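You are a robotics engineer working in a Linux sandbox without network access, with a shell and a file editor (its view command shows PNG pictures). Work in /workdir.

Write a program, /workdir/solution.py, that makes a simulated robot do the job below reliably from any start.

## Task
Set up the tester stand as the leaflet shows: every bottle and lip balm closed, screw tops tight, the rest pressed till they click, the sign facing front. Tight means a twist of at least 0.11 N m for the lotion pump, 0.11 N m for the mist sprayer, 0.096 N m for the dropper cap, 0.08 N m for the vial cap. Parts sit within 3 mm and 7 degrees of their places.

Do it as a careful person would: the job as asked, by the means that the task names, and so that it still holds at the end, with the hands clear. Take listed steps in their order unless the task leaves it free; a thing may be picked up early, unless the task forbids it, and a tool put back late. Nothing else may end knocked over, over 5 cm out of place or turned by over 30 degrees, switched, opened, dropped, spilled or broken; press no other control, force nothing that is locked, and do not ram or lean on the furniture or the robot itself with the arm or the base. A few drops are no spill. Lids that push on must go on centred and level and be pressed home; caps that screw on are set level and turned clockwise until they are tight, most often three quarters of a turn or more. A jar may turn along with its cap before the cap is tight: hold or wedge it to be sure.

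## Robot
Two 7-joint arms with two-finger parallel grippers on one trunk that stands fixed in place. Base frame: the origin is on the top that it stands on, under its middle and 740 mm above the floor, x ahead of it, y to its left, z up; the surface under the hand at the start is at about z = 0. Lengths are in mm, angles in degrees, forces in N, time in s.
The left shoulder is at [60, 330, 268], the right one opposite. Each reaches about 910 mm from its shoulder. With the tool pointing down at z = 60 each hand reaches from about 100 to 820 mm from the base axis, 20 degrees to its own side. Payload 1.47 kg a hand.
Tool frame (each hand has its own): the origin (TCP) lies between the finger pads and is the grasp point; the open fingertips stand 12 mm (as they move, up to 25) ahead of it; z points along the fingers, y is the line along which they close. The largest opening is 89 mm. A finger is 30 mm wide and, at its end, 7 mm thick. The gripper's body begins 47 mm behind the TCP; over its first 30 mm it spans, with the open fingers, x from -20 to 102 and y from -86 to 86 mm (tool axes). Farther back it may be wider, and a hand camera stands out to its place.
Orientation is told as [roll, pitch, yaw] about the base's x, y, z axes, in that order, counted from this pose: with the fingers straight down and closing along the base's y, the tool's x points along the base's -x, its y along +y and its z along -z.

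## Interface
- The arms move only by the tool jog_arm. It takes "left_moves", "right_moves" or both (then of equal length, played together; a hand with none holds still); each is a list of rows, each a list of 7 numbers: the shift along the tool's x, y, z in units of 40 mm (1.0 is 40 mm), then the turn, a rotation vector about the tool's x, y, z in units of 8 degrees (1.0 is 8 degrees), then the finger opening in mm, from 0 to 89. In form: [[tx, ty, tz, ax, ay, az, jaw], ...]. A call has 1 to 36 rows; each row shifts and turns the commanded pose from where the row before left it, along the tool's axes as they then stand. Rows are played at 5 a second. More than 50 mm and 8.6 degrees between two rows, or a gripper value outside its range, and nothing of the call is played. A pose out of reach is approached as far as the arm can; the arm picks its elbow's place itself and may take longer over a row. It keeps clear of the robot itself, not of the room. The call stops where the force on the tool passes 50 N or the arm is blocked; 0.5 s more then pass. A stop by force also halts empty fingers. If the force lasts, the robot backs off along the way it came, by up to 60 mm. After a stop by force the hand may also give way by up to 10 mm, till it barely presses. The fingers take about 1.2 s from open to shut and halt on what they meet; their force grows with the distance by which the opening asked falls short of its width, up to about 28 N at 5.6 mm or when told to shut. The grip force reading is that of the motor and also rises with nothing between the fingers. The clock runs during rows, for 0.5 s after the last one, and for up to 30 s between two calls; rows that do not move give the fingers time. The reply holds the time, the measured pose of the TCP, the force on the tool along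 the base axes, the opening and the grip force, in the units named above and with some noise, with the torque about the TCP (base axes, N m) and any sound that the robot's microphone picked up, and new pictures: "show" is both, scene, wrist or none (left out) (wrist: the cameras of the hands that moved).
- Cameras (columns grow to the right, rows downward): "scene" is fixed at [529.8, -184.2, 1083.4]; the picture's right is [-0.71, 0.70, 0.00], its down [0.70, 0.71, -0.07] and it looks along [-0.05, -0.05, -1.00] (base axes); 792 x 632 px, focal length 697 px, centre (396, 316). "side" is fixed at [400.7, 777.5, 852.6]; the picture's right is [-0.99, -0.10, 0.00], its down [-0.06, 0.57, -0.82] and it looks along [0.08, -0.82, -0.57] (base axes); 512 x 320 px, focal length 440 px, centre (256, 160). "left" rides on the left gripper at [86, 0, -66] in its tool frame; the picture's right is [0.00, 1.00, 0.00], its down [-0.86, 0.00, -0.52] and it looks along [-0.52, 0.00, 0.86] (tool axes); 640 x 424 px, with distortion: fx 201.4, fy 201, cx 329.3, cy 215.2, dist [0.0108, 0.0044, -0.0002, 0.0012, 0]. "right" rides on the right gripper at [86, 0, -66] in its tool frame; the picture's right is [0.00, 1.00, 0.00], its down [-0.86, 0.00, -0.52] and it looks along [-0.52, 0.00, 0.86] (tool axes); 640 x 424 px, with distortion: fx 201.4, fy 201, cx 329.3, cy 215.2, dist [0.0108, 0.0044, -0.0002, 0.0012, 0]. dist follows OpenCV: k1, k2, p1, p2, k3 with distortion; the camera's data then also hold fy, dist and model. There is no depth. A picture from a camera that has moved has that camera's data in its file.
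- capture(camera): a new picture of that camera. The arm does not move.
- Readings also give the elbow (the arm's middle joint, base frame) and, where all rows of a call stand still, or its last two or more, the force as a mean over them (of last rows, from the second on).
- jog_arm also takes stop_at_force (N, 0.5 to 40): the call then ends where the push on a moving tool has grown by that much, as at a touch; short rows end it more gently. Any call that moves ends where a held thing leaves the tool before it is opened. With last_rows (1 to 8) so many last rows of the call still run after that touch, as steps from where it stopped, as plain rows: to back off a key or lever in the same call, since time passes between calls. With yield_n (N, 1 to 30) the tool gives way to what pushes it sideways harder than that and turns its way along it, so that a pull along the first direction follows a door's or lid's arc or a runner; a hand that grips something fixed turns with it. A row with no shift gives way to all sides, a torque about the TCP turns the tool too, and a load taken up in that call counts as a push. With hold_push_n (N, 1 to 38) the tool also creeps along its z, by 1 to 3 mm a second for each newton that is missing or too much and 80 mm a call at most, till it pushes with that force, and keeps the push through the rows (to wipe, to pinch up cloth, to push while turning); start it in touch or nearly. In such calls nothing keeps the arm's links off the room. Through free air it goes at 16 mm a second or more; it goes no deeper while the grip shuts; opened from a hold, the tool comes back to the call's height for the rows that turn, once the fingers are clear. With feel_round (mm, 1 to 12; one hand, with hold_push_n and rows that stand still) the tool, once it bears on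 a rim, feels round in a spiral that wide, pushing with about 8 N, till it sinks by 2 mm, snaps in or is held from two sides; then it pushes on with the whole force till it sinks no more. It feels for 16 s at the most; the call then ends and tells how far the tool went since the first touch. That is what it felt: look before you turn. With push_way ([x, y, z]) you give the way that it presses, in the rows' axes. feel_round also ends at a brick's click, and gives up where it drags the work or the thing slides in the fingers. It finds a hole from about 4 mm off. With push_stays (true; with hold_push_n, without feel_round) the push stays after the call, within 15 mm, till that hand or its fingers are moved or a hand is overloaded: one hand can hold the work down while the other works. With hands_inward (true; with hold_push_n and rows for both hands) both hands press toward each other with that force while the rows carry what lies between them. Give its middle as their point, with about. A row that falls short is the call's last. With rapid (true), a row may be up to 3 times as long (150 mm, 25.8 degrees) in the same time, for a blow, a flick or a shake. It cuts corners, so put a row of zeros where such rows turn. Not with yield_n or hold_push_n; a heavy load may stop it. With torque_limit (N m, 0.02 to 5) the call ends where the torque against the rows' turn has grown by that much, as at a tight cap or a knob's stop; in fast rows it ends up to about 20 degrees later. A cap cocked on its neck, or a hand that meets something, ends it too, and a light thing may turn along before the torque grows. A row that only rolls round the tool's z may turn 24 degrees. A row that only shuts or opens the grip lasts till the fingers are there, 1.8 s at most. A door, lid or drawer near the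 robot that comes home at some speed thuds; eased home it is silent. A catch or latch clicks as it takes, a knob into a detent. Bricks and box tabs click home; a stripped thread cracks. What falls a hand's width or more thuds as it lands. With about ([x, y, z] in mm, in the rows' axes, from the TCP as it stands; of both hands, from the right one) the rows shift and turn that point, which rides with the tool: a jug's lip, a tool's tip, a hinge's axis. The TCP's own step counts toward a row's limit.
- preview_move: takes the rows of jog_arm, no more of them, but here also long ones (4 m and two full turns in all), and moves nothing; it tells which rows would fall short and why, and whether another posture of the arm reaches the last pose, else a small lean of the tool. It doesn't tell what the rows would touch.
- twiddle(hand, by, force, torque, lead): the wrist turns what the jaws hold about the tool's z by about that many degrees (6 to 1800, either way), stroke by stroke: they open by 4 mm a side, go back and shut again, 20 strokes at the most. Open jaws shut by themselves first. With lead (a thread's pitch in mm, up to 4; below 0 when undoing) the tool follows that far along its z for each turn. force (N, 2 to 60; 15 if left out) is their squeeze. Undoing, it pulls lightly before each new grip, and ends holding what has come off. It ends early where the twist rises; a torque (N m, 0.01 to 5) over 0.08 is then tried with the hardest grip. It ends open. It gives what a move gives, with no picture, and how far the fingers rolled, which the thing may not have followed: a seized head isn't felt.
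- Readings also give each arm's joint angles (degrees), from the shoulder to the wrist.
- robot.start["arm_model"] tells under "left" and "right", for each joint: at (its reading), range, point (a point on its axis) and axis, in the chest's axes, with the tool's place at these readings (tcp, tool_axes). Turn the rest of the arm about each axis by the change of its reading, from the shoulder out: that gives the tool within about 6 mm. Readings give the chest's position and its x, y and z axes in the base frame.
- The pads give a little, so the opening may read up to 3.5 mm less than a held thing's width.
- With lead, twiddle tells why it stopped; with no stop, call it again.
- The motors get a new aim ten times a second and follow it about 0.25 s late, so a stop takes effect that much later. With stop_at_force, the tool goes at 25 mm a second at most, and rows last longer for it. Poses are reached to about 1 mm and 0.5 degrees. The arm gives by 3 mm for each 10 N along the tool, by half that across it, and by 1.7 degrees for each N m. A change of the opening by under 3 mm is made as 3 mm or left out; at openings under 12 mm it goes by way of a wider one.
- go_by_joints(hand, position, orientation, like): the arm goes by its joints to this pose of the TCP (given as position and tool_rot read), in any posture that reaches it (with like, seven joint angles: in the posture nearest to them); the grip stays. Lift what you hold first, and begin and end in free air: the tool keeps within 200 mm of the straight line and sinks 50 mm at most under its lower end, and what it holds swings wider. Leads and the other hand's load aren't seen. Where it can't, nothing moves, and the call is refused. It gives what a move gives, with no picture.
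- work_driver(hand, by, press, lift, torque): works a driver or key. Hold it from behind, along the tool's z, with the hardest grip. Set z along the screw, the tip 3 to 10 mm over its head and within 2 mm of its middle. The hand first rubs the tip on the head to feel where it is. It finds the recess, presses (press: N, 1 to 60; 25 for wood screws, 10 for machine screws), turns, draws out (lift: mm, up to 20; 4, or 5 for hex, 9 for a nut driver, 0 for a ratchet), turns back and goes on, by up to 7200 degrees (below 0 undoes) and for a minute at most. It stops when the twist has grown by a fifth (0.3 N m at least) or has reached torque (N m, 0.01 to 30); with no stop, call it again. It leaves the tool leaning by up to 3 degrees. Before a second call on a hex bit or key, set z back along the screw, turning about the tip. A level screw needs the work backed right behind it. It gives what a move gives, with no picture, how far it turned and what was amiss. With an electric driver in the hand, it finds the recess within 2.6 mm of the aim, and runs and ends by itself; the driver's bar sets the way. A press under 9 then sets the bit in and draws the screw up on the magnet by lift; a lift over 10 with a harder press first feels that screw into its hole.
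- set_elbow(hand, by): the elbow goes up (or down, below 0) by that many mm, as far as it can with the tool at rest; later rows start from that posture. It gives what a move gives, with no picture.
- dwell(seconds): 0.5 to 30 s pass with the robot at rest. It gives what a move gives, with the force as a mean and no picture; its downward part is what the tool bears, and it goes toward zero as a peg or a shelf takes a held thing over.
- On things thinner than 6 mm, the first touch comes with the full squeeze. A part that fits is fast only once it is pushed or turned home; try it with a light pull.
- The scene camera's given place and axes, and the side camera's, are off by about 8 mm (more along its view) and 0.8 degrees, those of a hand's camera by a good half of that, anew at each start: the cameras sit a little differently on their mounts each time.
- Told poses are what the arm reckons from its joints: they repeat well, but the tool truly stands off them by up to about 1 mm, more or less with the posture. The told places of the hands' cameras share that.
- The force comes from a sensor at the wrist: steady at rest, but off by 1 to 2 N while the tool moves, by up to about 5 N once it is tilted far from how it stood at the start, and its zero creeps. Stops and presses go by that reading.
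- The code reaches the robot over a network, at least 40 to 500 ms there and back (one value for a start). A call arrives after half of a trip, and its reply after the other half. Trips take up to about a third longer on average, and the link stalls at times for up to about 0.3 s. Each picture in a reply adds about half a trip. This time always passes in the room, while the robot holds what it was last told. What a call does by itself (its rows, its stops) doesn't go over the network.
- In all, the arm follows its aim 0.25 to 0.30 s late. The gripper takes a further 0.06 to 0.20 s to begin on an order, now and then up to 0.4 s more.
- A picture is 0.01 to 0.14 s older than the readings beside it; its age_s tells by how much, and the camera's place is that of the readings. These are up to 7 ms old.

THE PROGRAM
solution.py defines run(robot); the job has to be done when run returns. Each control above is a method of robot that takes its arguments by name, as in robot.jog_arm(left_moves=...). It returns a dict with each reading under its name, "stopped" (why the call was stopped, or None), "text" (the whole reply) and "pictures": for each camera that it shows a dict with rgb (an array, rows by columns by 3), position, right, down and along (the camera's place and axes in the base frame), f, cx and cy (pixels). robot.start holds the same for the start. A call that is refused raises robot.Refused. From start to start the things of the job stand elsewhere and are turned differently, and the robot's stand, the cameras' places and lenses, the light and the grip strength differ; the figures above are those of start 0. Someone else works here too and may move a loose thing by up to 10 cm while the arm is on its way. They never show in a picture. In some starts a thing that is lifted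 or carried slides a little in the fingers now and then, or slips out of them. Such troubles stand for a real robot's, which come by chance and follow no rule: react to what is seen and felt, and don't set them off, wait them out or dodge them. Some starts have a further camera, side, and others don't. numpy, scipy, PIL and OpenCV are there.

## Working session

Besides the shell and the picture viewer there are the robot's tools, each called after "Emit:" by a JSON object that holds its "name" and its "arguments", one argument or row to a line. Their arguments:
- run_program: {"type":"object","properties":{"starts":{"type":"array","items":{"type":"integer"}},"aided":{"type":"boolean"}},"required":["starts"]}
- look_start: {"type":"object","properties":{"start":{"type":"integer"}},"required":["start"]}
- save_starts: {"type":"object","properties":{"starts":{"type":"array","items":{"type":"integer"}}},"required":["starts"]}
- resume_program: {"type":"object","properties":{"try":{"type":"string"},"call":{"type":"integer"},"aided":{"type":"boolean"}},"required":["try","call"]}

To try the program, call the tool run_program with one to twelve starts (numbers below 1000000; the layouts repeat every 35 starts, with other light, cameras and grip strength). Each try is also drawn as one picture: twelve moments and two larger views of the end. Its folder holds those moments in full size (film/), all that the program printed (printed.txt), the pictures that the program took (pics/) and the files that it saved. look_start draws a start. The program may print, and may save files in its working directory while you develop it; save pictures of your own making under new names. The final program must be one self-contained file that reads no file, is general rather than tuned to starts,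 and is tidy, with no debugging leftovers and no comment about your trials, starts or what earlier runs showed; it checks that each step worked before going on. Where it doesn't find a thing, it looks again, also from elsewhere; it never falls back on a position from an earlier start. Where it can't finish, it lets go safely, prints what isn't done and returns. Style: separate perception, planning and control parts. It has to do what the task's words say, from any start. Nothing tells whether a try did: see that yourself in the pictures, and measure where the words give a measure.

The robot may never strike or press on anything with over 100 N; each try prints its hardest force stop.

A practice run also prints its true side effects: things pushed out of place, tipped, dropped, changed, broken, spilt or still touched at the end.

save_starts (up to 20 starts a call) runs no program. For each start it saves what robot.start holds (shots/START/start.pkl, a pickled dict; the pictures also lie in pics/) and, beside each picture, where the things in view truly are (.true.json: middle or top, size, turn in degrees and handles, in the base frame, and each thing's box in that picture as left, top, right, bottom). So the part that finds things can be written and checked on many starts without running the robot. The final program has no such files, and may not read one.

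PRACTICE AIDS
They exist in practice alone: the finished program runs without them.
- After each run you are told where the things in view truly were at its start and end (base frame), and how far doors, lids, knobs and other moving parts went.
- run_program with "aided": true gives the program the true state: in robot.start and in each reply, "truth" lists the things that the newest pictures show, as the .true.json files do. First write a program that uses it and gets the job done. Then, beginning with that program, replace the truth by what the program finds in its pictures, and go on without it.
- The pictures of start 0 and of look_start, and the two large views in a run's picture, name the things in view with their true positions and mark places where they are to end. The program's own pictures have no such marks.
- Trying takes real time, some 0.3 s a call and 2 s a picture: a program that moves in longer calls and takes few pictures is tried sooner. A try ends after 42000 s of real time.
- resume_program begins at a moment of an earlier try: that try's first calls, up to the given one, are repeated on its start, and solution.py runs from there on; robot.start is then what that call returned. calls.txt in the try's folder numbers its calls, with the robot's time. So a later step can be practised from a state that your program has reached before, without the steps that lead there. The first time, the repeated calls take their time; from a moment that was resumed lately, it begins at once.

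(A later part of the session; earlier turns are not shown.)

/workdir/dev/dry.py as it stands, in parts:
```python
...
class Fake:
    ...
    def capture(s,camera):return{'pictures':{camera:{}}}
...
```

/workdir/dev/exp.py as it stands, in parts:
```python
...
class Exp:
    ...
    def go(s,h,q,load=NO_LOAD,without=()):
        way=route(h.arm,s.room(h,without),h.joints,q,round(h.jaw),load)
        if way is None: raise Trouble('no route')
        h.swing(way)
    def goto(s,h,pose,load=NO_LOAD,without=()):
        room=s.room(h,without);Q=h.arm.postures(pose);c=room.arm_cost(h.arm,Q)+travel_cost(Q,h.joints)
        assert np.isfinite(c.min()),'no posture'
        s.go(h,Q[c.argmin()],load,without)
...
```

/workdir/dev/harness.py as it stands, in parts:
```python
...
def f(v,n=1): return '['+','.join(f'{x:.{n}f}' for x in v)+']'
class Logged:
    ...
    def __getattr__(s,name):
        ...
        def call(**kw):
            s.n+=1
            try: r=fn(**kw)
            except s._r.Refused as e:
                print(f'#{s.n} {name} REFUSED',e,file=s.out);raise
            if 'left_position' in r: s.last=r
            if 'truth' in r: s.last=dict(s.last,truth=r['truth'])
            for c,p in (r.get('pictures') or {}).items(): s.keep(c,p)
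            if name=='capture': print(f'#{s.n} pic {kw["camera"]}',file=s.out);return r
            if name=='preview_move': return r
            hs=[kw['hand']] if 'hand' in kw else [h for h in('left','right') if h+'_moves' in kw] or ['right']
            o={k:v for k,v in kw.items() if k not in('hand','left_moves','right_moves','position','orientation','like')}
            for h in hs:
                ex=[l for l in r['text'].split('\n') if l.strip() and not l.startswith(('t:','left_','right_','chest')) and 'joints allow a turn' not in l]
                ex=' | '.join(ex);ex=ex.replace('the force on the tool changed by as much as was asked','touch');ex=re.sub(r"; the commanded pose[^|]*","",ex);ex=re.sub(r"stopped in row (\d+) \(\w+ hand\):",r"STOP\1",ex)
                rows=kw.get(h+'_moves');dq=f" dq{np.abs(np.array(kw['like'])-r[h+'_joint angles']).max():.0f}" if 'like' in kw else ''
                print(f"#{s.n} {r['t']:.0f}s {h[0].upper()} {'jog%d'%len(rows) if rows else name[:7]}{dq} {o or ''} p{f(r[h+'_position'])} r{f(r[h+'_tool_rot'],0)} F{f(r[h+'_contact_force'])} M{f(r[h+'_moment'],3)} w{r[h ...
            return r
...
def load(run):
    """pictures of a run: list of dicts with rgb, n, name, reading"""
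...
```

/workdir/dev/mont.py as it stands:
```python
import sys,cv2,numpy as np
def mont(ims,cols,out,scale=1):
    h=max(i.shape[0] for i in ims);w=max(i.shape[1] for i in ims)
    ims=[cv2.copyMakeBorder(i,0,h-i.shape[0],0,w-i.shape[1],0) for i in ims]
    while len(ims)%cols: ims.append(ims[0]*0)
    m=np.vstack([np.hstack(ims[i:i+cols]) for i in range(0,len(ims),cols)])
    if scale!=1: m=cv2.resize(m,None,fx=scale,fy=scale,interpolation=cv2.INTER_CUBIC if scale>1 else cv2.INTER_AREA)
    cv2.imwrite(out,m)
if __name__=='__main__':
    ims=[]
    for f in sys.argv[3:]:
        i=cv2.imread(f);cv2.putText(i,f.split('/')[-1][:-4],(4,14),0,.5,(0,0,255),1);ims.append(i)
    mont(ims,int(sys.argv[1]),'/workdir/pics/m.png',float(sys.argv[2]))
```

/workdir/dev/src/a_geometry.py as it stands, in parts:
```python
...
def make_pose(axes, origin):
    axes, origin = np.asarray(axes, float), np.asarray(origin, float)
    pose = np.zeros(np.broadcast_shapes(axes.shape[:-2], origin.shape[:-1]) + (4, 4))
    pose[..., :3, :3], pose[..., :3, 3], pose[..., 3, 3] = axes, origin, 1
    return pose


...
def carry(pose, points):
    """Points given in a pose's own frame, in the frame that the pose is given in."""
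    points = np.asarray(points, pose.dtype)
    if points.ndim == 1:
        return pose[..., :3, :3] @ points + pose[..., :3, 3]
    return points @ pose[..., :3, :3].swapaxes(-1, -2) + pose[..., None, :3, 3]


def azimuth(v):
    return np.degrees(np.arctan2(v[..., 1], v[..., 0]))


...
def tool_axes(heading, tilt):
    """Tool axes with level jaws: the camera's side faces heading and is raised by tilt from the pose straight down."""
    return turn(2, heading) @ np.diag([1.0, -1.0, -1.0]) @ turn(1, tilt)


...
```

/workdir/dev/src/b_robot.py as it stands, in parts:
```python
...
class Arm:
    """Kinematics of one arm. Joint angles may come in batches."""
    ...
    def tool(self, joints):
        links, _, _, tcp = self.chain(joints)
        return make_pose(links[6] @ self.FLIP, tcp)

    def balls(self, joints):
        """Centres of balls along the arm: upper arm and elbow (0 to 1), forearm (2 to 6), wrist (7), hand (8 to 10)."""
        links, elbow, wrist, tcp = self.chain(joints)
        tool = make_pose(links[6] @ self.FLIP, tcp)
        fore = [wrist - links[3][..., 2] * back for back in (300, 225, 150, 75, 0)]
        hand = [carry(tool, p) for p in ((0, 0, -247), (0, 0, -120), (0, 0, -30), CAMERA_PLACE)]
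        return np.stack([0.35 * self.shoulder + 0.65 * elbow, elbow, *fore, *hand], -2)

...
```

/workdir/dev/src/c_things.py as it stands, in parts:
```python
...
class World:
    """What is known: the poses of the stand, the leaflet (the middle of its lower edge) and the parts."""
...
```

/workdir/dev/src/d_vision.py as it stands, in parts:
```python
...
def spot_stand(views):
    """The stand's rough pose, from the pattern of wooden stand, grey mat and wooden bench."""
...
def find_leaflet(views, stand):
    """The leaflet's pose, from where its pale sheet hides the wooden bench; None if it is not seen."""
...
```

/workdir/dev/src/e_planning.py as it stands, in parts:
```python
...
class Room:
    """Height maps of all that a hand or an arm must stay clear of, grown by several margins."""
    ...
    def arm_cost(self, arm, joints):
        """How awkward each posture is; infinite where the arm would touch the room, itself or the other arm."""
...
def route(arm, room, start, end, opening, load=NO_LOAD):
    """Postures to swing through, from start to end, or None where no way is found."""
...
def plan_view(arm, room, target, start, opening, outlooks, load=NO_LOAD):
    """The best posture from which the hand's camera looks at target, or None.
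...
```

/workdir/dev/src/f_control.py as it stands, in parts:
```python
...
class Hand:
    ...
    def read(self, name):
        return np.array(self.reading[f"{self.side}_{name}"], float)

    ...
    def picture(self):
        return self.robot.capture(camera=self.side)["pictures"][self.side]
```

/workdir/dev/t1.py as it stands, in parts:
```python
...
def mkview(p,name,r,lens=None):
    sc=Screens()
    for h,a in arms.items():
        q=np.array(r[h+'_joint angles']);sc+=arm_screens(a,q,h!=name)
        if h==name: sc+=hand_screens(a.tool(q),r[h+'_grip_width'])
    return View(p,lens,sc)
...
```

Emit:
{"name": "run_program", "arguments": {
  "starts": [0,2,12,20,21,30],
  "aided": true
}}

```text
start 0: the program ran to its end; ended at 82 s after 62 calls; force stops 0; side effects: none; picture: runs/020_start0/film.png
truly, at the start (base frame, mm): lotion bottle middle [591.0, -527.0, 53.0], turned 135.0 degrees; mist bottle middle [640.0, -576.0, 48.0], turned 135.0 degrees; serum bottle middle [683.0, -618.0, 40.0], turned 135.0 degrees; scent vial middle [615.0, -215.0, 40.0], turned 170.0 degrees; lip balm tube middle [682.0, -350.0, 38.0], turned 8.0 degrees; lip balm tube middle [753.0, -531.0, 38.0], turned -63.0 degrees; lip balm tube middle [737.0, -584.0, 38.0], turned -96.0 degrees; lip balm tube middle [627.0, -259.0, 38.0], turned -117.0 degrees; header sign middle [432.0, -417.0, 63.0], turned 135.0 degrees; lotion pump middle [358.0, -106.0, 22.0], turned -116.0 degrees; wide clear cover middle [436.0, -153.0, 22.0], turned 108.0 degrees; mist sprayer middle [274.0, -218.0, 60.0], turned 135.0 degrees; slim clear cover middle [156.0, -156.0, 11.0], turned -116.0 degrees; dropper cap middle [350.0, -261.0, 20.0], turned -123.0 degrees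; roller insert middle [279.0, -16.0, 8.0], turned -61.0 degrees; vial cap middle [339.0, -51.0, 19.0], turned 75.0 degrees
truly, at the end (base frame, mm): lotion bottle middle [591.0, -527.0, 53.0], turned 135.0 degrees; mist bottle middle [640.0, -576.0, 48.0], turned 135.0 degrees; serum bottle middle [683.0, -618.0, 40.0], turned 135.0 degrees; scent vial middle [615.0, -215.0, 40.0], turned 170.0 degrees; lip balm tube middle [682.0, -350.0, 38.0], turned 8.0 degrees; lip balm tube middle [753.0, -531.0, 38.0], turned -63.0 degrees; lip balm tube middle [737.0, -584.0, 38.0], turned -96.0 degrees; lip balm tube middle [627.0, -259.0, 38.0], turned -117.0 degrees; header sign middle [432.0, -417.0, 63.0], turned 135.0 degrees; lotion pump middle [358.0, -106.0, 22.0], turned -116.0 degrees; wide clear cover middle [436.0, -153.0, 22.0], turned 108.0 degrees; mist sprayer middle [274.0, -218.0, 60.0], turned 135.0 degrees; slim clear cover middle [156.0, -156.0, 11.0], turned -116.0 degrees; dropper cap middle [350.0, -261.0, 20.0], turned -123.0 degrees; roller insert middle [279.0, -16.0, 8.0], turned -61.0 degrees; vial cap middle [339.0, -51.0, 19.0], turned 75.0 degrees

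start 2: the program ran to its end; ended at 102 s after 67 calls; force stops 0; side effects: none; picture: runs/020_start2/film.png
truly, at the start (base frame, mm): lotion bottle middle [591.0, -527.0, 53.0], turned 135.0 degrees; mist bottle middle [640.0, -576.0, 48.0], turned 135.0 degrees; serum bottle middle [752.0, -669.0, 14.0], turned -131.0 degrees; scent vial middle [725.0, -341.0, 40.0], turned -158.0 degrees; lip balm tube middle [790.0, -427.0, 38.0], turned -138.0 degrees; lip balm tube middle [678.0, -540.0, 38.0], turned 177.0 degrees; lip balm tube middle [651.0, -631.0, 38.0], turned 179.0 degrees; lip balm tube middle [676.0, -663.0, 38.0], turned -127.0 degrees; header sign middle [432.0, -417.0, 63.0], turned 135.0 degrees; lotion pump middle [299.0, -148.0, 22.0], turned 25.0 degrees; wide clear cover middle [458.0, -99.0, 22.0], turned 171.0 degrees; mist sprayer middle [274.0, -218.0, 60.0], turned 135.0 degrees; slim clear cover middle [373.0, -186.0, 19.0], turned -134.0 degrees; dropper cap middle [352.0, -44.0, 20.0], turned -82.0 degrees; roller insert middle [166.0, -149.0, 8.0], turned -14.0 degrees; vial cap middle [336.0, 49.0, 11.0], turned 147.0 degrees
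truly, at the end (base frame, mm): lotion bottle middle [591.0, -527.0, 53.0], turned 135.0 degrees; mist bottle middle [640.0, -576.0, 48.0], turned 135.0 degrees; serum bottle middle [752.0, -669.0, 14.0], turned -131.0 degrees; scent vial middle [725.0, -341.0, 40.0], turned -158.0 degrees; lip balm tube middle [790.0, -427.0, 38.0], turned -138.0 degrees; lip balm tube middle [678.0, -540.0, 38.0], turned 177.0 degrees; lip balm tube middle [651.0, -631.0, 38.0], turned 179.0 degrees; lip balm tube middle [676.0, -663.0, 38.0], turned -127.0 degrees; header sign middle [432.0, -417.0, 63.0], turned 135.0 degrees; lotion pump middle [299.0, -148.0, 22.0], turned 25.0 degrees; wide clear cover middle [458.0, -99.0, 22.0], turned 171.0 degrees; mist sprayer middle [274.0, -218.0, 60.0], turned 135.0 degrees; slim clear cover middle [373.0, -186.0, 19.0], turned -134.0 degrees; dropper cap middle [352.0, -44.0, 20.0], turned -82.0 degrees; roller insert middle [166.0, -149.0, 8.0], turned -14.0 degrees; vial cap middle [336.0, 49.0, 11.0], turned 147.0 degrees

start 12: the program crashed; ended at 100 s after 56 calls; force stops 0; side effects: none; picture: runs/020_start12/film.png
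truly, at the start (base frame, mm): lotion bottle middle [591.0, -527.0, 53.0], turned 135.0 degrees; mist bottle middle [640.0, -576.0, 48.0], turned 135.0 degrees; serum bottle middle [683.0, -618.0, 40.0], turned 135.0 degrees; scent vial middle [574.0, -186.0, 40.0], turned -8.0 degrees; lip balm tube middle [748.0, -581.0, 38.0], turned 149.0 degrees; lip balm tube middle [662.0, -521.0, 38.0], turned -160.0 degrees; lip balm tube middle [810.0, -517.0, 38.0], turned 145.0 degrees; lip balm tube middle [711.0, -689.0, 8.0], turned -135.0 degrees; header sign middle [432.0, -417.0, 63.0], turned 135.0 degrees; lotion pump middle [140.0, -142.0, 14.0], turned -56.0 degrees; wide clear cover middle [347.0, -22.0, 22.0], turned -40.0 degrees; mist sprayer middle [274.0, -218.0, 60.0], turned 135.0 degrees; slim clear cover middle [368.0, -113.0, 19.0], turned -129.0 degrees; dropper cap middle [302.0, -246.0, 20.0], turned -36.0 degrees; roller insert middle [269.0, -296.0, 9.0], turned -149.0 degrees; vial cap middle [467.0, -118.0, 19.0], turned -78.0 degrees
truly, at the end (base frame, mm): lotion bottle middle [591.0, -527.0, 53.0], turned 135.0 degrees; mist bottle middle [640.0, -576.0, 48.0], turned 135.0 degrees; serum bottle middle [683.0, -618.0, 40.0], turned 135.0 degrees; scent vial middle [574.0, -186.0, 40.0], turned -8.0 degrees; lip balm tube middle [748.0, -581.0, 38.0], turned 149.0 degrees; lip balm tube middle [662.0, -521.0, 38.0], turned -160.0 degrees; lip balm tube middle [810.0, -517.0, 38.0], turned 145.0 degrees; lip balm tube middle [711.0, -689.0, 8.0], turned -135.0 degrees; header sign middle [432.0, -417.0, 63.0], turned 135.0 degrees; lotion pump middle [140.0, -142.0, 14.0], turned -56.0 degrees; wide clear cover middle [347.0, -22.0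, 22.0], turned -40.0 degrees; mist sprayer middle [274.0, -218.0, 60.0], turned 135.0 degrees; slim clear cover middle [368.0, -113.0, 19.0], turned -129.0 degrees; dropper cap middle [302.0, -246.0, 20.0], turned -36.0 degrees; roller insert middle [269.0, -296.0, 9.0], turned -149.0 degrees; vial cap middle [467.0, -118.0, 19.0], turned -78.0 degrees
Traceback (most recent call last):
  File "solution.py", line 3, in run
    def run(robot): collect(robot)
                    ~~~~~~~^^^^^^^
  File "/workdir/dev/collect.py", line 43, in collect
    rm=room(R,parts,38);p=view(R,rm,c,[(hd,tl,d,abs(tl-20)*.03+d*.05) for hd in range(0,360,15) for tl in(20,5,35) for d in(130,150,175,200,240)])
                          ~~~~^^^^^^^^^^^^^^^^^^^^^^^^^^^^^^^^^^^^^^^^^^^^^^^^^^^^^^^^^^^^^^^^^^^^^^^^^^^^^^^^^^^^^^^^^^^^^^^^^^^^^^^^^^^^^^^^^^^^
  File "/workdir/dev/collect.py", line 18, in view
    h.swing(way);p=h.picture();print('VIEW',h.side,carry(np.linalg.inv(st),t),'cam',carry(np.linalg.inv(st),np.array(p['position'])));return p
    ~~~~~~~^^^^^
  File "/workdir/dev/src/f_control.py", line 67, in swing
    self.reading = self.robot.go_by_joints(hand=self.side, position=pose[:3, 3].tolist(),
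                   ~~~~~~~~~~~~~~~~~~~~~~~^^^^^^^^^^^^^^^^^^^^^^^^^^^^^^^^^^^^^^^^^^^^^^^
  File "/workdir/dev/harness.py", line 19, in call
    try: r=fn(**kw)
           ~~^^^^^^
Refused: it found no way there; nothing moved

start 20: the program ran to its end; ended at 106 s after 68 calls; force stops 0; side effects: none; picture: runs/020_start20/film.png
truly, at the start (base frame, mm): lotion bottle middle [591.0, -527.0, 53.0], turned 135.0 degrees; mist bottle middle [638.0, -588.0, 48.0], turned 129.0 degrees; serum bottle middle [756.0, -676.0, 14.0], turned 45.0 degrees; scent vial middle [813.0, -440.0, 40.0], turned 7.0 degrees; lip balm tube middle [655.0, -498.0, 38.0], turned -39.0 degrees; lip balm tube middle [564.0, -209.0, 38.0], turned -97.0 degrees; lip balm tube middle [722.0, -582.0, 38.0], turned 144.0 degrees; lip balm tube middle [545.0, -579.0, 30.0], turned 95.0 degrees; header sign middle [432.0, -417.0, 63.0], turned 135.0 degrees; lotion pump middle [97.0, -192.0, 14.0], turned -24.0 degrees; wide clear cover middle [200.0, -247.0, 12.0], turned -47.0 degrees; mist sprayer middle [274.0, -218.0, 60.0], turned 135.0 degrees; slim clear cover middle [306.0, -251.0, 19.0], turned -44.0 degrees; dropper cap middle [236.0, -284.0, 12.0], turned -104.0 degrees; roller insert middle [248.0, -77.0, 8.0], turned 27.0 degrees; vial cap middle [346.0, -22.0, 19.0], turned -61.0 degrees
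truly, at the end (base frame, mm): lotion bottle middle [591.0, -527.0, 53.0], turned 135.0 degrees; mist bottle middle [638.0, -588.0, 48.0], turned 129.0 degrees; serum bottle middle [756.0, -676.0, 14.0], turned 45.0 degrees; scent vial middle [813.0, -440.0, 40.0], turned 7.0 degrees; lip balm tube middle [655.0, -498.0, 38.0], turned -39.0 degrees; lip balm tube middle [564.0, -209.0, 38.0], turned -97.0 degrees; lip balm tube middle [722.0, -582.0, 38.0], turned 144.0 degrees; lip balm tube middle [545.0, -579.0, 30.0], turned 95.0 degrees; header sign middle [432.0, -417.0, 63.0], turned 135.0 degrees; lotion pump middle [97.0, -192.0, 14.0], turned -24.0 degrees; wide clear cover middle [200.0, -247.0, 12.0], turned -47.0 degrees; mist sprayer middle [274.0, -218.0, 60.0], turned 135.0 degrees; slim clear cover middle [306.0, -251.0, 19.0], turned -44.0 degrees; dropper cap middle [236.0, -284.0, 12.0], turned -104.0 degrees; roller insert middle [248.0, -77.0, 8.0], turned 27.0 degrees; vial cap middle [346.0, -22.0, 19.0], turned -61.0 degrees

start 21: the program ran to its end; ended at 85 s after 68 calls; force stops 0; side effects: none; picture: runs/020_start21/film.png
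truly, at the start (base frame, mm): lotion bottle middle [590.0, -527.0, 53.0], turned 135.0 degrees; mist bottle middle [640.0, -576.0, 48.0], turned 135.0 degrees; serum bottle middle [682.0, -619.0, 40.0], turned 135.0 degrees; scent vial middle [810.0, -447.0, 40.0], turned -85.0 degrees; lip balm tube middle [489.0, -519.0, 30.0], turned 85.0 degrees; lip balm tube middle [634.0, -240.0, 38.0], turned -100.0 degrees; lip balm tube middle [626.0, -284.0, 38.0], turned -40.0 degrees; lip balm tube middle [612.0, -672.0, 9.0], turned -39.0 degrees; header sign middle [431.0, -417.0, 63.0], turned 135.0 degrees; lotion pump middle [284.0, -119.0, 22.0], turned -150.0 degrees; wide clear cover middle [310.0, -297.0, 22.0], turned -160.0 degrees; mist sprayer middle [274.0, -218.0, 60.0], turned 135.0 degrees; slim clear cover middle [182.0, -95.0, 11.0], turned 179.0 degrees; dropper cap middle [382.0, -24.0, 20.0], turned 157.0 degrees; roller insert middle [239.0, -59.0, 8.0], turned -83.0 degrees; vial cap middle [309.0, -12.0, 15.0], turned 136.0 degrees
truly, at the end (base frame, mm): lotion bottle middle [590.0, -527.0, 53.0], turned 135.0 degrees; mist bottle middle [640.0, -576.0, 48.0], turned 135.0 degrees; serum bottle middle [682.0, -619.0, 40.0], turned 135.0 degrees; scent vial middle [810.0, -447.0, 40.0], turned -85.0 degrees; lip balm tube middle [489.0, -519.0, 30.0], turned 85.0 degrees; lip balm tube middle [634.0, -240.0, 38.0], turned -100.0 degrees; lip balm tube middle [626.0, -284.0, 38.0], turned -40.0 degrees; lip balm tube middle [612.0, -672.0, 9.0], turned -39.0 degrees; header sign middle [431.0, -417.0, 63.0], turned 135.0 degrees; lotion pump middle [284.0, -119.0, 22.0], turned -150.0 degrees; wide clear cover middle [310.0, -297.0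, 22.0], turned -160.0 degrees; mist sprayer middle [274.0, -218.0, 60.0], turned 135.0 degrees; slim clear cover middle [182.0, -95.0, 11.0], turned 179.0 degrees; dropper cap middle [382.0, -24.0, 20.0], turned 157.0 degrees; roller insert middle [239.0, -59.0, 8.0], turned -83.0 degrees; vial cap middle [309.0, -12.0, 15.0], turned 136.0 degrees

start 30: the program crashed; ended at 5 s after 5 calls; force stops 0; side effects: none; picture: runs/020_start30/film.png
truly, at the start (base frame, mm): lotion bottle middle [601.0, -543.0, 53.0], turned -142.0 degrees; mist bottle middle [670.0, -587.0, 48.0], turned -102.0 degrees; serum bottle middle [747.0, -679.0, 14.0], turned 45.0 degrees; scent vial middle [618.0, -229.0, 40.0], turned 18.0 degrees; lip balm tube middle [706.0, -363.0, 38.0], turned -53.0 degrees; lip balm tube middle [726.0, -334.0, 38.0], turned 99.0 degrees; lip balm tube middle [649.0, -294.0, 38.0], turned -104.0 degrees; lip balm tube middle [721.0, -397.0, 38.0], turned 178.0 degrees; header sign middle [431.0, -417.0, 63.0], turned 135.0 degrees; lotion pump middle [166.0, -173.0, 14.0], turned -29.0 degrees; wide clear cover middle [287.0, -283.0, 22.0], turned 149.0 degrees; mist sprayer middle [274.0, -218.0, 60.0], turned 135.0 degrees; slim clear cover middle [231.0, -78.0, 14.0], turned 154.0 degrees; dropper cap middle [295.0, -1.0, 11.0], turned 89.0 degrees; roller insert middle [386.0, -117.0, 15.0], turned -73.0 degrees; vial cap middle [382.0, -52.0, 19.0], turned 96.0 degrees
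truly, at the end (base frame, mm): lotion bottle middle [601.0, -543.0, 53.0], turned -142.0 degrees; mist bottle middle [670.0, -587.0, 48.0], turned -102.0 degrees; serum bottle middle [747.0, -679.0, 14.0], turned 45.0 degrees; scent vial middle [618.0, -229.0, 40.0], turned 18.0 degrees; lip balm tube middle [706.0, -363.0, 38.0], turned -53.0 degrees; lip balm tube middle [726.0, -334.0, 38.0], turned 99.0 degrees; lip balm tube middle [649.0, -294.0, 38.0], turned -104.0 degrees; lip balm tube middle [721.0, -397.0, 38.0], turned 178.0 degrees; header sign middle [431.0, -417.0, 63.0], turned 135.0 degrees; lotion pump middle [166.0, -173.0, 14.0], turned -29.0 degrees; wide clear cover middle [287.0, -283.0, 22.0], turned 149.0 degrees; mist sprayer middle [274.0, -218.0, 60.0], turned 135.0 degrees; slim clear cover middle [231.0, -78.0, 14.0], turned 154.0 degrees; dropper cap middle [295.0, -1.0, 11.0], turned 89.0 degrees; roller insert middle [386.0, -117.0, 15.0], turned -73.0 degrees; vial cap middle [382.0, -52.0, 19.0], turned 96.0 degrees
Traceback (most recent call last):
  File "solution.py", line 3, in run
    def run(robot): collect(robot)
                    ~~~~~~~^^^^^^^
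  File "/workdir/dev/collect.py", line 23, in collect
    for u in((210,-50),(330,-60),(350,110)): view(L,room(L),S(*u,8),down);note()
                                             ~~~~^^^^^^^^^^^^^^^^^^^^^^^^
  File "/workdir/dev/collect.py", line 18, in view
    h.swing(way);p=h.picture();print('VIEW',h.side,carry(np.linalg.inv(st),t),'cam',carry(np.linalg.inv(st),np.array(p['position'])));return p
    ~~~~~~~^^^^^
  File "/workdir/dev/src/f_control.py", line 67, in swing
    self.reading = self.robot.go_by_joints(hand=self.side, position=pose[:3, 3].tolist(),
                   ~~~~~~~~~~~~~~~~~~~~~~~^^^^^^^^^^^^^^^^^^^^^^^^^^^^^^^^^^^^^^^^^^^^^^^
  File "/workdir/dev/harness.py", line 19, in call
    try: r=fn(**kw)
           ~~^^^^^^
Refused: it found no way there; nothing moved
```

```bash
cd /workdir/dev; cat ../runs/020_start30/out.txt | cut -c1-200; tail -n 4 ../runs/020_start12/out.txt | cut -c1-200;  tail -n 3 ../runs/020_start30/calls.txt | cut -c1-400; tail -n 2 ../runs/020_start12/calls.txt | cut -c1-400; grep -h -o "dq[0-9]*" ../runs/020*/out.txt | sort | uniq -c
```

```text
#1 3s L go_by_j dq0  p[429.2,-133.3,157.4] r[0,31,30] F[0.1,0.1,0.1] M[-0.010,0.020,0.010] w88.7 g0 
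#2 pic left
VIEW left [210. -50.   8.] cam [209.8 -49.4 257.8]
#3 5s L go_by_j dq0  p[344.5,-90.4,157.4] r[-0,31,-45] F[0.0,0.1,-0.2] M[0.000,0.020,0.010] w88.7 g0 
#4 pic left
VIEW left [330. -60.   8.] cam [329.8 -59.9 258.4]
#5 go_by_joints REFUSED it found no way there; nothing moved
PART roller insert {'name': 'roller insert', 'centre': [269.0, -296.0, 9.0], 'size': [15.0, 15.0, 21.0], 'yaw': -149.0, 'tilt': 131, 'foot_top_z': [-6.0, 23.0]}
#54 96s R go_by_j dq2  p[650.3,-71.0,394.8] r[78,31,-18] F[-0.2,-0.8,0.4] M[-0.020,0.010,0.000] w88.8 g0 
#55 99s R go_by_j dq1  p[359.7,-244.8,153.1] r[31,1,-89] F[0.4,-0.3,0.0] M[0.030,0.060,0.030] w88.8 g0 
#56 go_by_joints REFUSED it found no way there; nothing moved
2 2.9 s capture
3 4.8 s go_by_joints
4 5.0 s capture
54 96.2 s go_by_joints
55 99.3 s go_by_joints
     42 dq0
     69 dq1
      1 dq10
      2 dq11
      1 dq12
     36 dq2
     24 dq3
     17 dq4
      5 dq5
      2 dq6
      6 dq7
      1 dq75
      1 dq8
      2 dq9
```

```bash
cd /workdir/dev; grep -B3 -A3 dq75 ../runs/020*/out.txt | cut -c1-170; cat > /tmp/t.py <<'E'
import sys;sys.path.insert(0,'/workdir/dev')
from harness import *
from f_control import *
from t1 import mkview
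P=load('020_start30');r=P[-1]['reading'];print(r['left_joint angles'],r['right_joint angles'])
d=pickle.load(open('/workdir/shots/30/start.pkl','rb'))
V=[mkview(p,c,d) for c,p in d['pictures'].items()];st=spot_stand(V);w=World(st,find_leaflet(V,st))
A=Arm('left');rm=Room(w,[],Arm('right').balls(np.array(r['right_joint angles'])),120)
down=[(hd,t,d,abs(t-31)*.1+(d-250)*.03) for hd in range(0,360,15) for t in(31,20,10,42) for d in(250,275,300)]
q0=np.array(r['left_joint angles']);q=plan_view(A,rm,carry(st,np.array([350,110,8.])),q0,89,down);way=route(A,rm,q0,q,89);print(q,way)
for x in np.linspace(q0,way[0],7): print(A.tool(x)[:3,3],A.balls(x)[[1,6,8,9,10]].round().tolist())
E
python /tmp/t.py
```

```text
../runs/020_start20/out.txt-VIEW right [195.1  85.9  19. ] cam [224.2  85.3 166.1]
../runs/020_start20/out.txt-#45 69s R go_by_j dq3  p[374.1,-416.9,147.6] r[3,-5,-69] F[-0.2,0.1,-0.1] M[-0.010,-0.030,0.000] w88.8 g0 
../runs/020_start20/out.txt-#46 71s R go_by_j dq3  p[462.5,-589.5,259.7] r[49,31,-126] F[0.0,0.3,-0.2] M[-0.050,-0.020,-0.050] w88.8 g0 
../runs/020_start20/out.txt:#47 72s R go_by_j dq75  p[462.4,-591.6,258.3] r[48,31,-127] F[0.0,0.1,0.5] M[-0.020,0.040,-0.020] w88.8 g0 the right forearm leant on somethin
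../runs/020_start20/out.txt-#48 76s R go_by_j dq0  p[350.0,-174.2,78.6] r[0,65,60] F[0.2,1.0,0.9] M[0.030,-0.010,0.020] w88.8 g0 the right forearm leant on something, up 
../runs/020_start20/out.txt-#49 pic right
../runs/020_start20/out.txt-VIEW right [195.1  85.9  19. ] cam [225.4 -22.9 184.6]
[31.3, 42.3, 33.8, 74.4, -12.6, 99.2, -159.9] [-69.8, -22.7, 40.0, 125.4, 15.0, 73.0, 143.4]
[  55.3   54.8   35.2   53.   -16.3  107.8 -156. ] [array([  55.3,   54.8,   35.2,   53. ,  -16.3,  107.8, -156. ])]
[344.6 -90.1 157.3] [[241.0, 186.0, 455.0], [410.0, -118.0, 406.0], [388.0, -134.0, 260.0], [356.0, -101.0, 183.0], [316.0, -62.0, 258.0]]
[ 324.9 -113.4  158.4] [[236.0, 170.0, 447.0], [389.0, -144.0, 407.0], [367.0, -159.0, 261.0], [335.0, -125.0, 184.0], [298.0, -84.0, 259.0]]
[ 303.4 -135.1  159.1] [[229.0, 154.0, 438.0], [367.0, -168.0, 407.0], [343.0, -182.0, 262.0], [313.0, -147.0, 185.0], [278.0, -104.0, 260.0]]
[ 280.3 -155.1  159.3] [[220.0, 138.0, 429.0], [343.0, -190.0, 407.0], [318.0, -204.0, 262.0], [290.0, -167.0, 185.0], [256.0, -123.0, 260.0]]
[ 255.8 -173.2  159. ] [[210.0, 123.0, 420.0], [318.0, -211.0, 407.0], [291.0, -224.0, 262.0], [265.0, -186.0, 185.0], [233.0, -140.0, 260.0]]
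[ 230.  -189.4  158.3] [[199.0, 109.0, 411.0], [292.0, -230.0, 406.0], [263.0, -241.0, 261.0], [238.0, -202.0, 184.0], [209.0, -156.0, 259.0]]
[ 203.1 -203.5  157.1] [[186.0, 96.0, 402.0], [264.0, -247.0, 405.0], [234.0, -257.0, 260.0], [211.0, -217.0, 183.0], [183.0, -169.0, 258.0]]
```

```bash
cd /workdir/dev; grep -h -A1 -B1 "leant" ../runs/020*/out.txt | cut -c1-420; cat ../runs/020_start20/printed.txt | tail -n 5
```

```text
#30 51s R go_by_j dq4  p[651.3,15.5,223.3] r[50,-21,-48] F[0.5,0.2,0.1] M[0.000,0.040,0.010] w88.8 g0 
#31 54s R go_by_j dq3  p[779.3,-272.3,385.2] r[64,-16,-103] F[0.5,-0.2,-0.4] M[0.000,-0.030,0.020] w88.8 g0 the right upper arm leant on something, up to 7 N
#32 57s R go_by_j dq5  p[636.2,-288.2,181.4] r[5,12,-71] F[0.2,-0.2,0.3] M[0.030,0.030,0.010] w88.8 g0 the right upper arm leant on something, up to 9 N
#33 59s R go_by_j dq4  p[409.2,-84.7,81.1] r[0,65,-45] F[-0.3,-1.2,0.5] M[0.050,-0.070,-0.160] w88.8 g0 
--
#46 71s R go_by_j dq3  p[462.5,-589.5,259.7] r[49,31,-126] F[0.0,0.3,-0.2] M[-0.050,-0.020,-0.050] w88.8 g0 
#47 72s R go_by_j dq75  p[462.4,-591.6,258.3] r[48,31,-127] F[0.0,0.1,0.5] M[-0.020,0.040,-0.020] w88.8 g0 the right forearm leant on something, up to 42 N | hardest press of base, trunk or arm so far: 40 N | stops so far: 1 | stopped (right hand): the arm was blocked (forearm on something outside)
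#48 76s R go_by_j dq0  p[350.0,-174.2,78.6] r[0,65,60] F[0.2,1.0,0.9] M[0.030,-0.010,0.020] w88.8 g0 the right forearm leant on something, up to 27 N | hardest press of base, trunk or arm so far: 40 N | stops so far: 1
#49 pic right
--
#66 104s R go_by_j dq2  p[612.7,-210.0,127.5] r[25,41,-63] F[-0.9,-0.3,-0.3] M[0.060,-0.120,-0.100] w88.8 g0 hardest press of base, trunk or arm so far: 40 N | stops so far: 1
#67 106s R go_by_j dq2  p[388.5,-98.2,79.1] r[0,65,-60] F[-1.0,-0.1,-0.4] M[0.050,-0.010,-0.120] w88.8 g0 the right forearm leant on something, up to 11 N | hardest press of base, trunk or arm so far: 40 N | stops so far: 1
#68 pic right
```

```bash
cd /workdir/dev; grep -l "leant" ../runs/020*/out.txt; ls ../runs/020_start20/film ../runs/020_start20; cat ../runs/020_start20/calls.txt | sed -n 44,50p
```

```text
../runs/020_start12/out.txt
../runs/020_start20/out.txt
../runs/020_start20:
calls.txt
film
film.png
out.txt
pics
pics.pkl
printed.txt
solution.py

../runs/020_start20/film:
00_0s.png
01_11s.png
02_17s.png
03_27s.png
04_39s.png
05_46s.png
06_58s.png
07_63s.png
08_76s.png
09_88s.png
10_94s.png
11_106s.png
44 67.1 s capture
45 69.1 s go_by_joints
46 71.2 s go_by_joints
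47 72.2 s go_by_joints
48 76.0 s go_by_joints
49 76.2 s capture
50 78.8 s go_by_joints
```

View /workdir/runs/020_start20/film.png

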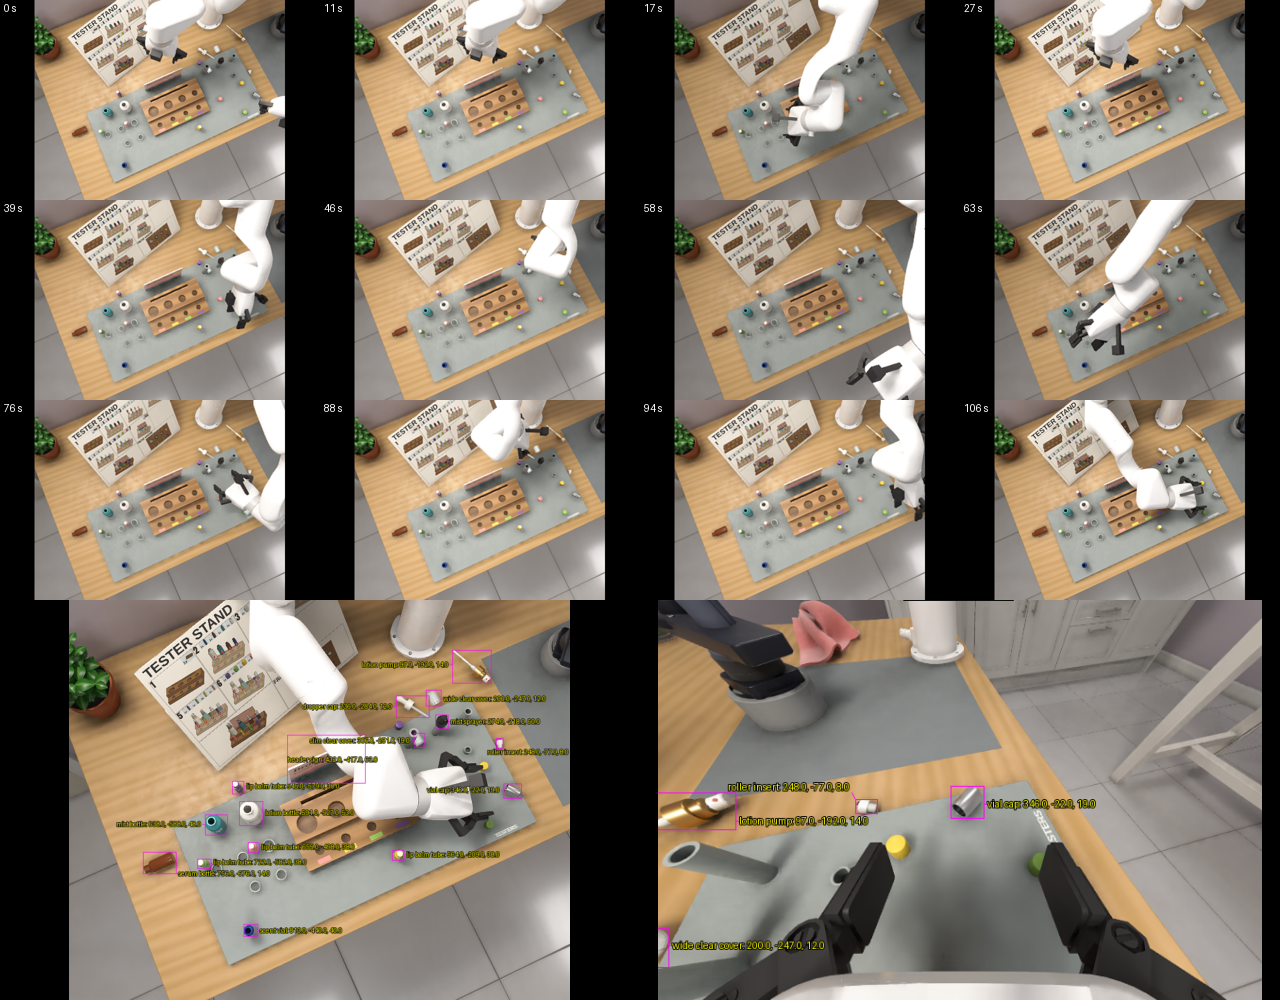

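```bash
cd /workdir/dev; python - <<'E'
p='harness.py';s=open(p).read()
s=s.replace("""dq=f" dq{np.abs(np.array(kw['like'])-r[h+'_joint angles']).max():.0f}" if""","""dq=f" dq{np.abs(np.array(kw['like'])-r[h+'_joint angles']).max():.0f} q{f(r[h+'_joint angles'],0)}" if""")
s=s.replace("print(f'#{s.n} {name} REFUSED',e,file=s.out)","print(f'#{s.n} {name} REFUSED',e,str(kw)[:400],file=s.out)")
s=s.replace("and 'joints allow a turn' not in l]","and 'joints allow a turn' not in l and not l.startswith(('hardest press','stops so far'))]")
open(p,'w').write(s)
E
cat > /tmp/t.py <<'E'
import sys;sys.path.insert(0,'/workdir/dev')
from harness import *
from f_control import *
from t1 import mkview
np.set_printoptions(precision=0)
A=Arm('right')
for s,pairs in((20,((44,49),(64,68))),(12,((28,34),))):
  P=load(f'020_start{s}');d=pickle.load(open(f'/workdir/shots/{s}/start.pkl','rb'))
  V=[mkview(p,c,d) for c,p in d['pictures'].items()];st=spot_stand(V);w=World(st,find_leaflet(V,st));I=np.linalg.inv(st)
  print('leaf',(I@w.leaflet)[:3,3],azimuth((I@w.leaflet)[:3,0]),[p['n'] for p in P])
  for a,b in pairs:
    qa,qb=[np.array([p for p in P if p['n']<=n][-1]['reading']['right_joint angles']) for n in(a,b)]
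    rm=Room(w,[],Arm('left').balls(np.array(P[-1]['reading']['left_joint angles'])),38)
    way=route(A,rm,qa,qb,89);print(qa,'->',qb)
    for q0,q1 in zip([qa]+way,way):
      print(' leg',q1)
      for x in np.linspace(q0,q1,3)[1:]: print('    ',carry(I,A.balls(x)[[1,2,4,6,9]]).round().astype(int).tolist(),rm.arm_cost(A,x[None]))
E
python /tmp/t.py
```

```text
leaf [ -8. 266.   0.] 22.500000000000007 [0, 0, 0, 0, 2, 4, 6, 9, 11, 13, 15, 17, 19, 21, 24, 29, 32, 36, 40, 44, 49, 54, 58, 62, 65, 68]
[  42.   28.  -53.  130. -141.  -58.    5.] -> [ 66.  42. -28. 104.  -6. 100. 156.]
 leg [  26.  -24.  -78.  140. -104.  -15.   11.]
     [[258, 295, 560], [176, 273, 583], [74, 251, 475], [-28, 229, 367], [-6, 74, 199]] [0.]
     [[298, 436, 541], [214, 454, 564], [104, 422, 467], [-6, 391, 370], [-135, 225, 277]] [2.]
 leg [ 46.   9. -53. 122. -55.  42.  83.]
     [[267, 340, 561], [188, 321, 596], [77, 278, 505], [-34, 235, 414], [-200, 146, 281]] [0.]
     [[271, 239, 553], [211, 185, 588], [111, 119, 498], [11, 53, 408], [-155, 39, 249]] [0.]
 leg [ 66.  42. -28. 104.  -6. 100. 156.]
     [[309, 152, 516], [279, 73, 543], [205, -14, 445], [131, -100, 348], [0, -36, 171]] [0.]
     [[371, 94, 456], [375, 6, 470], [338, -86, 357], [301, -178, 245], [226, -25, 91]] [0.]
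[ 127.  -63. -110.  120.   -7.   80. -118.] -> [ 116.  -69. -109.  132.   -6.   50. -107.]
 leg [ 116.  -69. -109.  132.   -6.   50. -107.]
     [[33, 331, 372], [-29, 268, 363], [7, 142, 290], [43, 16, 217], [227, -53, 98]] [0.]
     [[30, 359, 357], [-30, 296, 342], [14, 170, 272], [57, 45, 202], [220, -73, 91]] [2.]
leaf [ 22. 178.   0.] -1.4999999999999996 [0, 0, 0, 0, 2, 4, 6, 9, 11, 13, 15, 17, 19, 21, 26, 29, 34, 37, 39, 42, 46, 50, 53]
[ -71.  -23.   93.  155. -129.  -52.    7.] -> [-137.  -42.  141.  109.   63.  104. -161.]
 leg [ -64.  -21.   86.  151. -107.  -51.   -3.]
     [[415, 225, 540], [377, 145, 538], [304, 104, 414], [231, 62, 289], [377, 58, 112]] [0.]
     [[413, 232, 543], [377, 151, 545], [303, 103, 424], [229, 54, 303], [378, 1, 135]] [0.]
 leg [-144.  -24.  137.  103.   32.   69. -128.]
     [[358, 180, 531], [313, 107, 553], [219, 47, 453], [126, -13, 352], [-5, -141, 212]] [0.]
     [[274, 172, 521], [222, 114, 563], [110, 49, 489], [-3, -16, 414], [-21, -76, 193]] [0.]
 leg [-137.  -42.  141.  109.   63.  104. -161.]
     [[280, 130, 493], [231, 62, 520], [129, 4, 427], [28, -54, 333], [111, -94, 122]] [2.]
     [[291, 94, 460], [246, 18, 471], [155, -28, 361], [64, -74, 251], [229, -102, 94]] [0.]
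```

```bash
cd /workdir; ls shots/*/pics/000_side.png | wc -l; python - <<'E'
import cv2,sys,glob
sys.path.insert(0,'dev')
from mont import mont
o=[]
for s in (12,20,0,1,2,3):
    for c in ('side',):
        f=f'shots/{s}/pics/000_{c}.png';i=cv2.imread(f)
        if i is not None: cv2.putText(i,str(s),(4,14),0,.5,(0,0,255));o.append(i)
for f in ('runs/020_start20/film/07_63s.png','runs/020_start12/film/06_50s.png'):
    g=glob.glob(f[:-8]+'*')
    if g: i=cv2.imread(g[0]);print(g[0],i.shape);o.append(cv2.resize(i,(400,320)))
mont(o,3,'pics/m.png')
E
```

```text
35
runs/020_start20/film/07_63s.png (400, 640, 3)
runs/020_start12/film/06_54s.png (400, 640, 3)
```

View /workdir/pics/m.png

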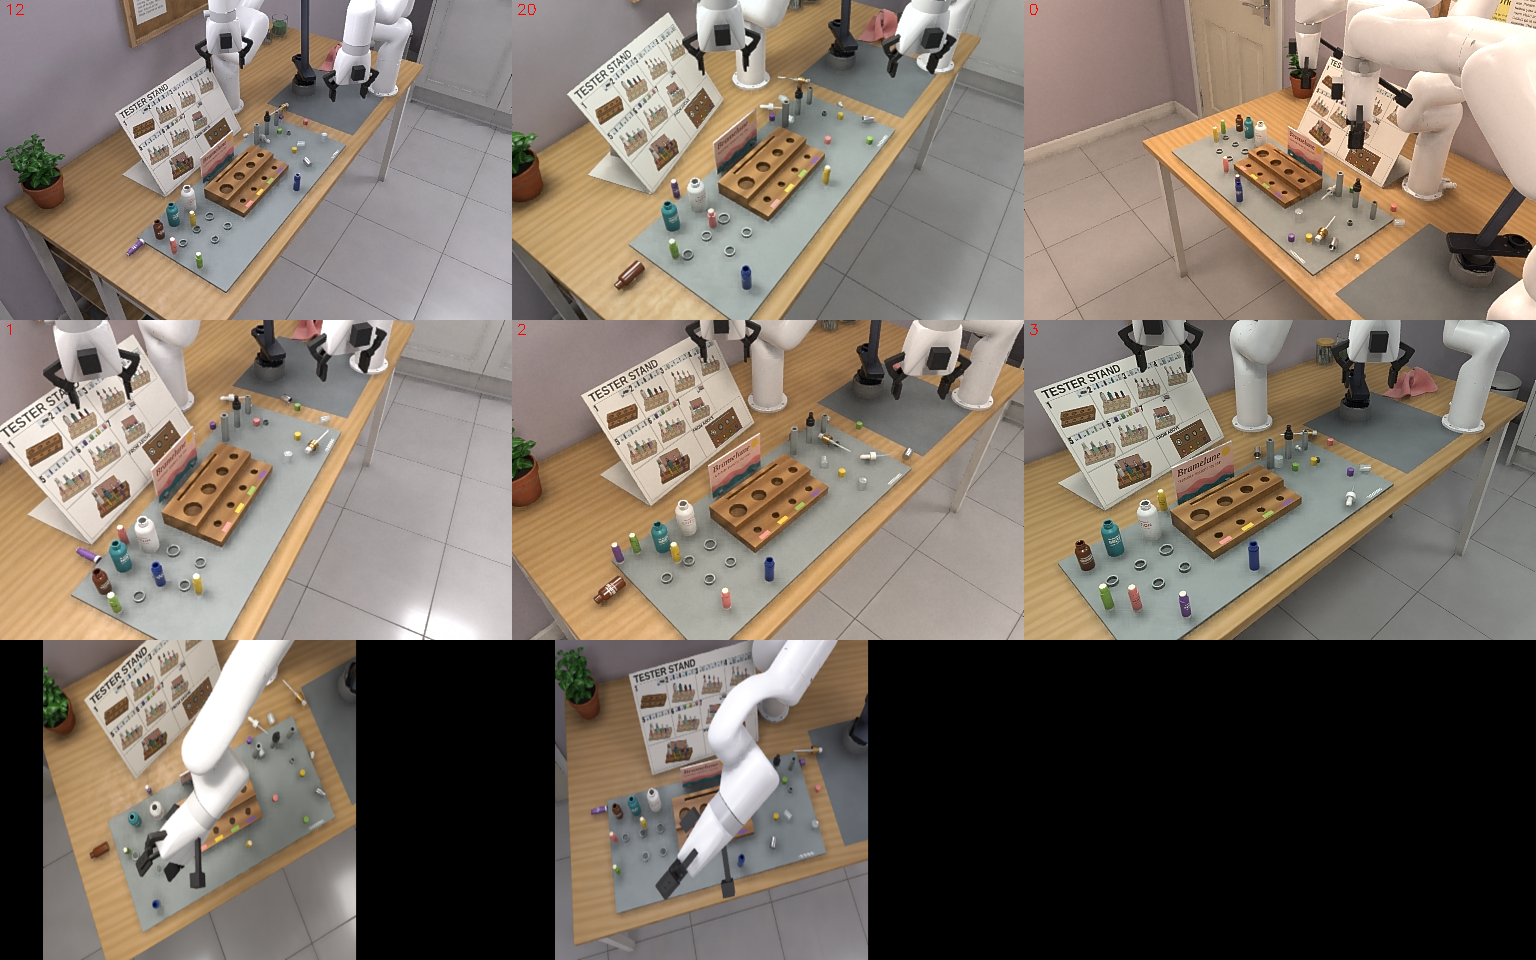

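```bash
cd /workdir/dev; cat > ../solution.py <<'E'
import sys; sys.path.insert(0,'/workdir/dev')
from exp import *
def run(robot):
    x=Exp(robot);R,L=x.R,x.L
    x.goto(L,make_pose(tool_axes(-90,115),[330,330,330]))
    for q in ([10,45,0,135,0,80,0],[10,45,0,135,0,10,90],[10,30,0,100,0,40,-90]):
        x.go(R,np.array(q,float));print(R.joints,R.arm.balls(R.joints)[[1,6,9]]);x.robot.capture(camera='scene');L.picture()
E
python dry.py 020_start0 0
```

```text
Traceback (most recent call last):
  File "/workdir/dev/dry.py", line 30, in <module>
    try: runpy.run_path('/workdir/solution.py')['run'](Fake({h:np.array(r[h+'_joint angles']) for h in('left','right')}))
         ~~~~~~~~~~~~~~~~~~~~~~~~~~~~~~~~~~~~~~~~~~~~~^^^^^^^^^^^^^^^^^^^^^^^^^^^^^^^^^^^^^^^^^^^^^^^^^^^^^^^^^^^^^^^^^^^
  File "/workdir/solution.py", line 7, in run
    x.go(R,np.array(q,float));print(R.joints,R.arm.balls(R.joints)[[1,6,9]]);x.robot.capture(camera='scene');L.picture()
    ~~~~^^^^^^^^^^^^^^^^^^^^^
  File "/workdir/dev/exp.py", line 28, in go
    if way is None: raise Trouble('no route')
                    ^^^^^^^^^^^^^^^^^^^^^^^^^
a_geometry.Trouble: no route
```

```bash
cd /workdir/dev; sed -i 's/\[330,330,330\]/[420,260,330]/; s/for q in .*/for q in ([-5,45,0,135,0,80,0],[-5,45,0,135,0,10,90],[-5,30,0,100,0,40,-90]):/' ../solution.py; python dry.py 020_start0 0; python -c "
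import sys;sys.path.insert(0,'src')
from b_robot import *
print(Arm('right').balls(np.array([-5,45,0,135,0,80,0.])).round())"
```

```text
[[ 218. -344.  379.]
 [ 303. -351.  438.]
 [ 381. -358.  396.]
 [ 381. -358.  321.]
 [ 381. -358.  246.]
 [ 381. -358.  171.]
 [ 381. -358.   96.]
 [ 394. -359.   21.]
 [ 269. -348.   -1.]
 [ 181. -341.  -17.]
 [ 231. -345.  -95.]]Traceback (most recent call last):
  File "/workdir/dev/dry.py", line 30, in <module>
    try: runpy.run_path('/workdir/solution.py')['run'](Fake({h:np.array(r[h+'_joint angles']) for h in('left','right')}))
         ~~~~~~~~~~~~~~~~~~~~~~~~~~~~~~~~~~~~~~~~~~~~~^^^^^^^^^^^^^^^^^^^^^^^^^^^^^^^^^^^^^^^^^^^^^^^^^^^^^^^^^^^^^^^^^^^
  File "/workdir/solution.py", line 7, in run
    x.go(R,np.array(q,float));print(R.joints,R.arm.balls(R.joints)[[1,6,9]]);x.robot.capture(camera='scene');L.picture()
    ~~~~^^^^^^^^^^^^^^^^^^^^^
  File "/workdir/dev/exp.py", line 28, in go
    if way is None: raise Trouble('no route')
                    ^^^^^^^^^^^^^^^^^^^^^^^^^
a_geometry.Trouble: no route
```

```bash
cd /workdir/dev; sed -i 's/for q in .*/for q in ([10,45,0,50,0,85,0],[10,45,0,50,0,10,90],[10,30,0,75,0,40,-90]):/' ../solution.py; python dry.py 020_start0 0
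```

```text
[10. 45.  0. 50.  0. 85.  0.] [[ 300.6 -287.6  438.1]
 [ 643.3 -227.2  485.4]
 [ 718.1 -214.   268.4]]
[10. 45.  0. 50.  0. 10. 90.] [[ 300.6 -287.6  438.1]
 [ 643.3 -227.2  485.4]
 [ 869.1 -187.3  502.7]]
[ 10.  30.   0.  75.   0.  40. -90.] [[ 249.  -296.7  495.5]
 [ 594.6 -235.7  481.7]
 [ 778.5 -203.3  347.5]]
```

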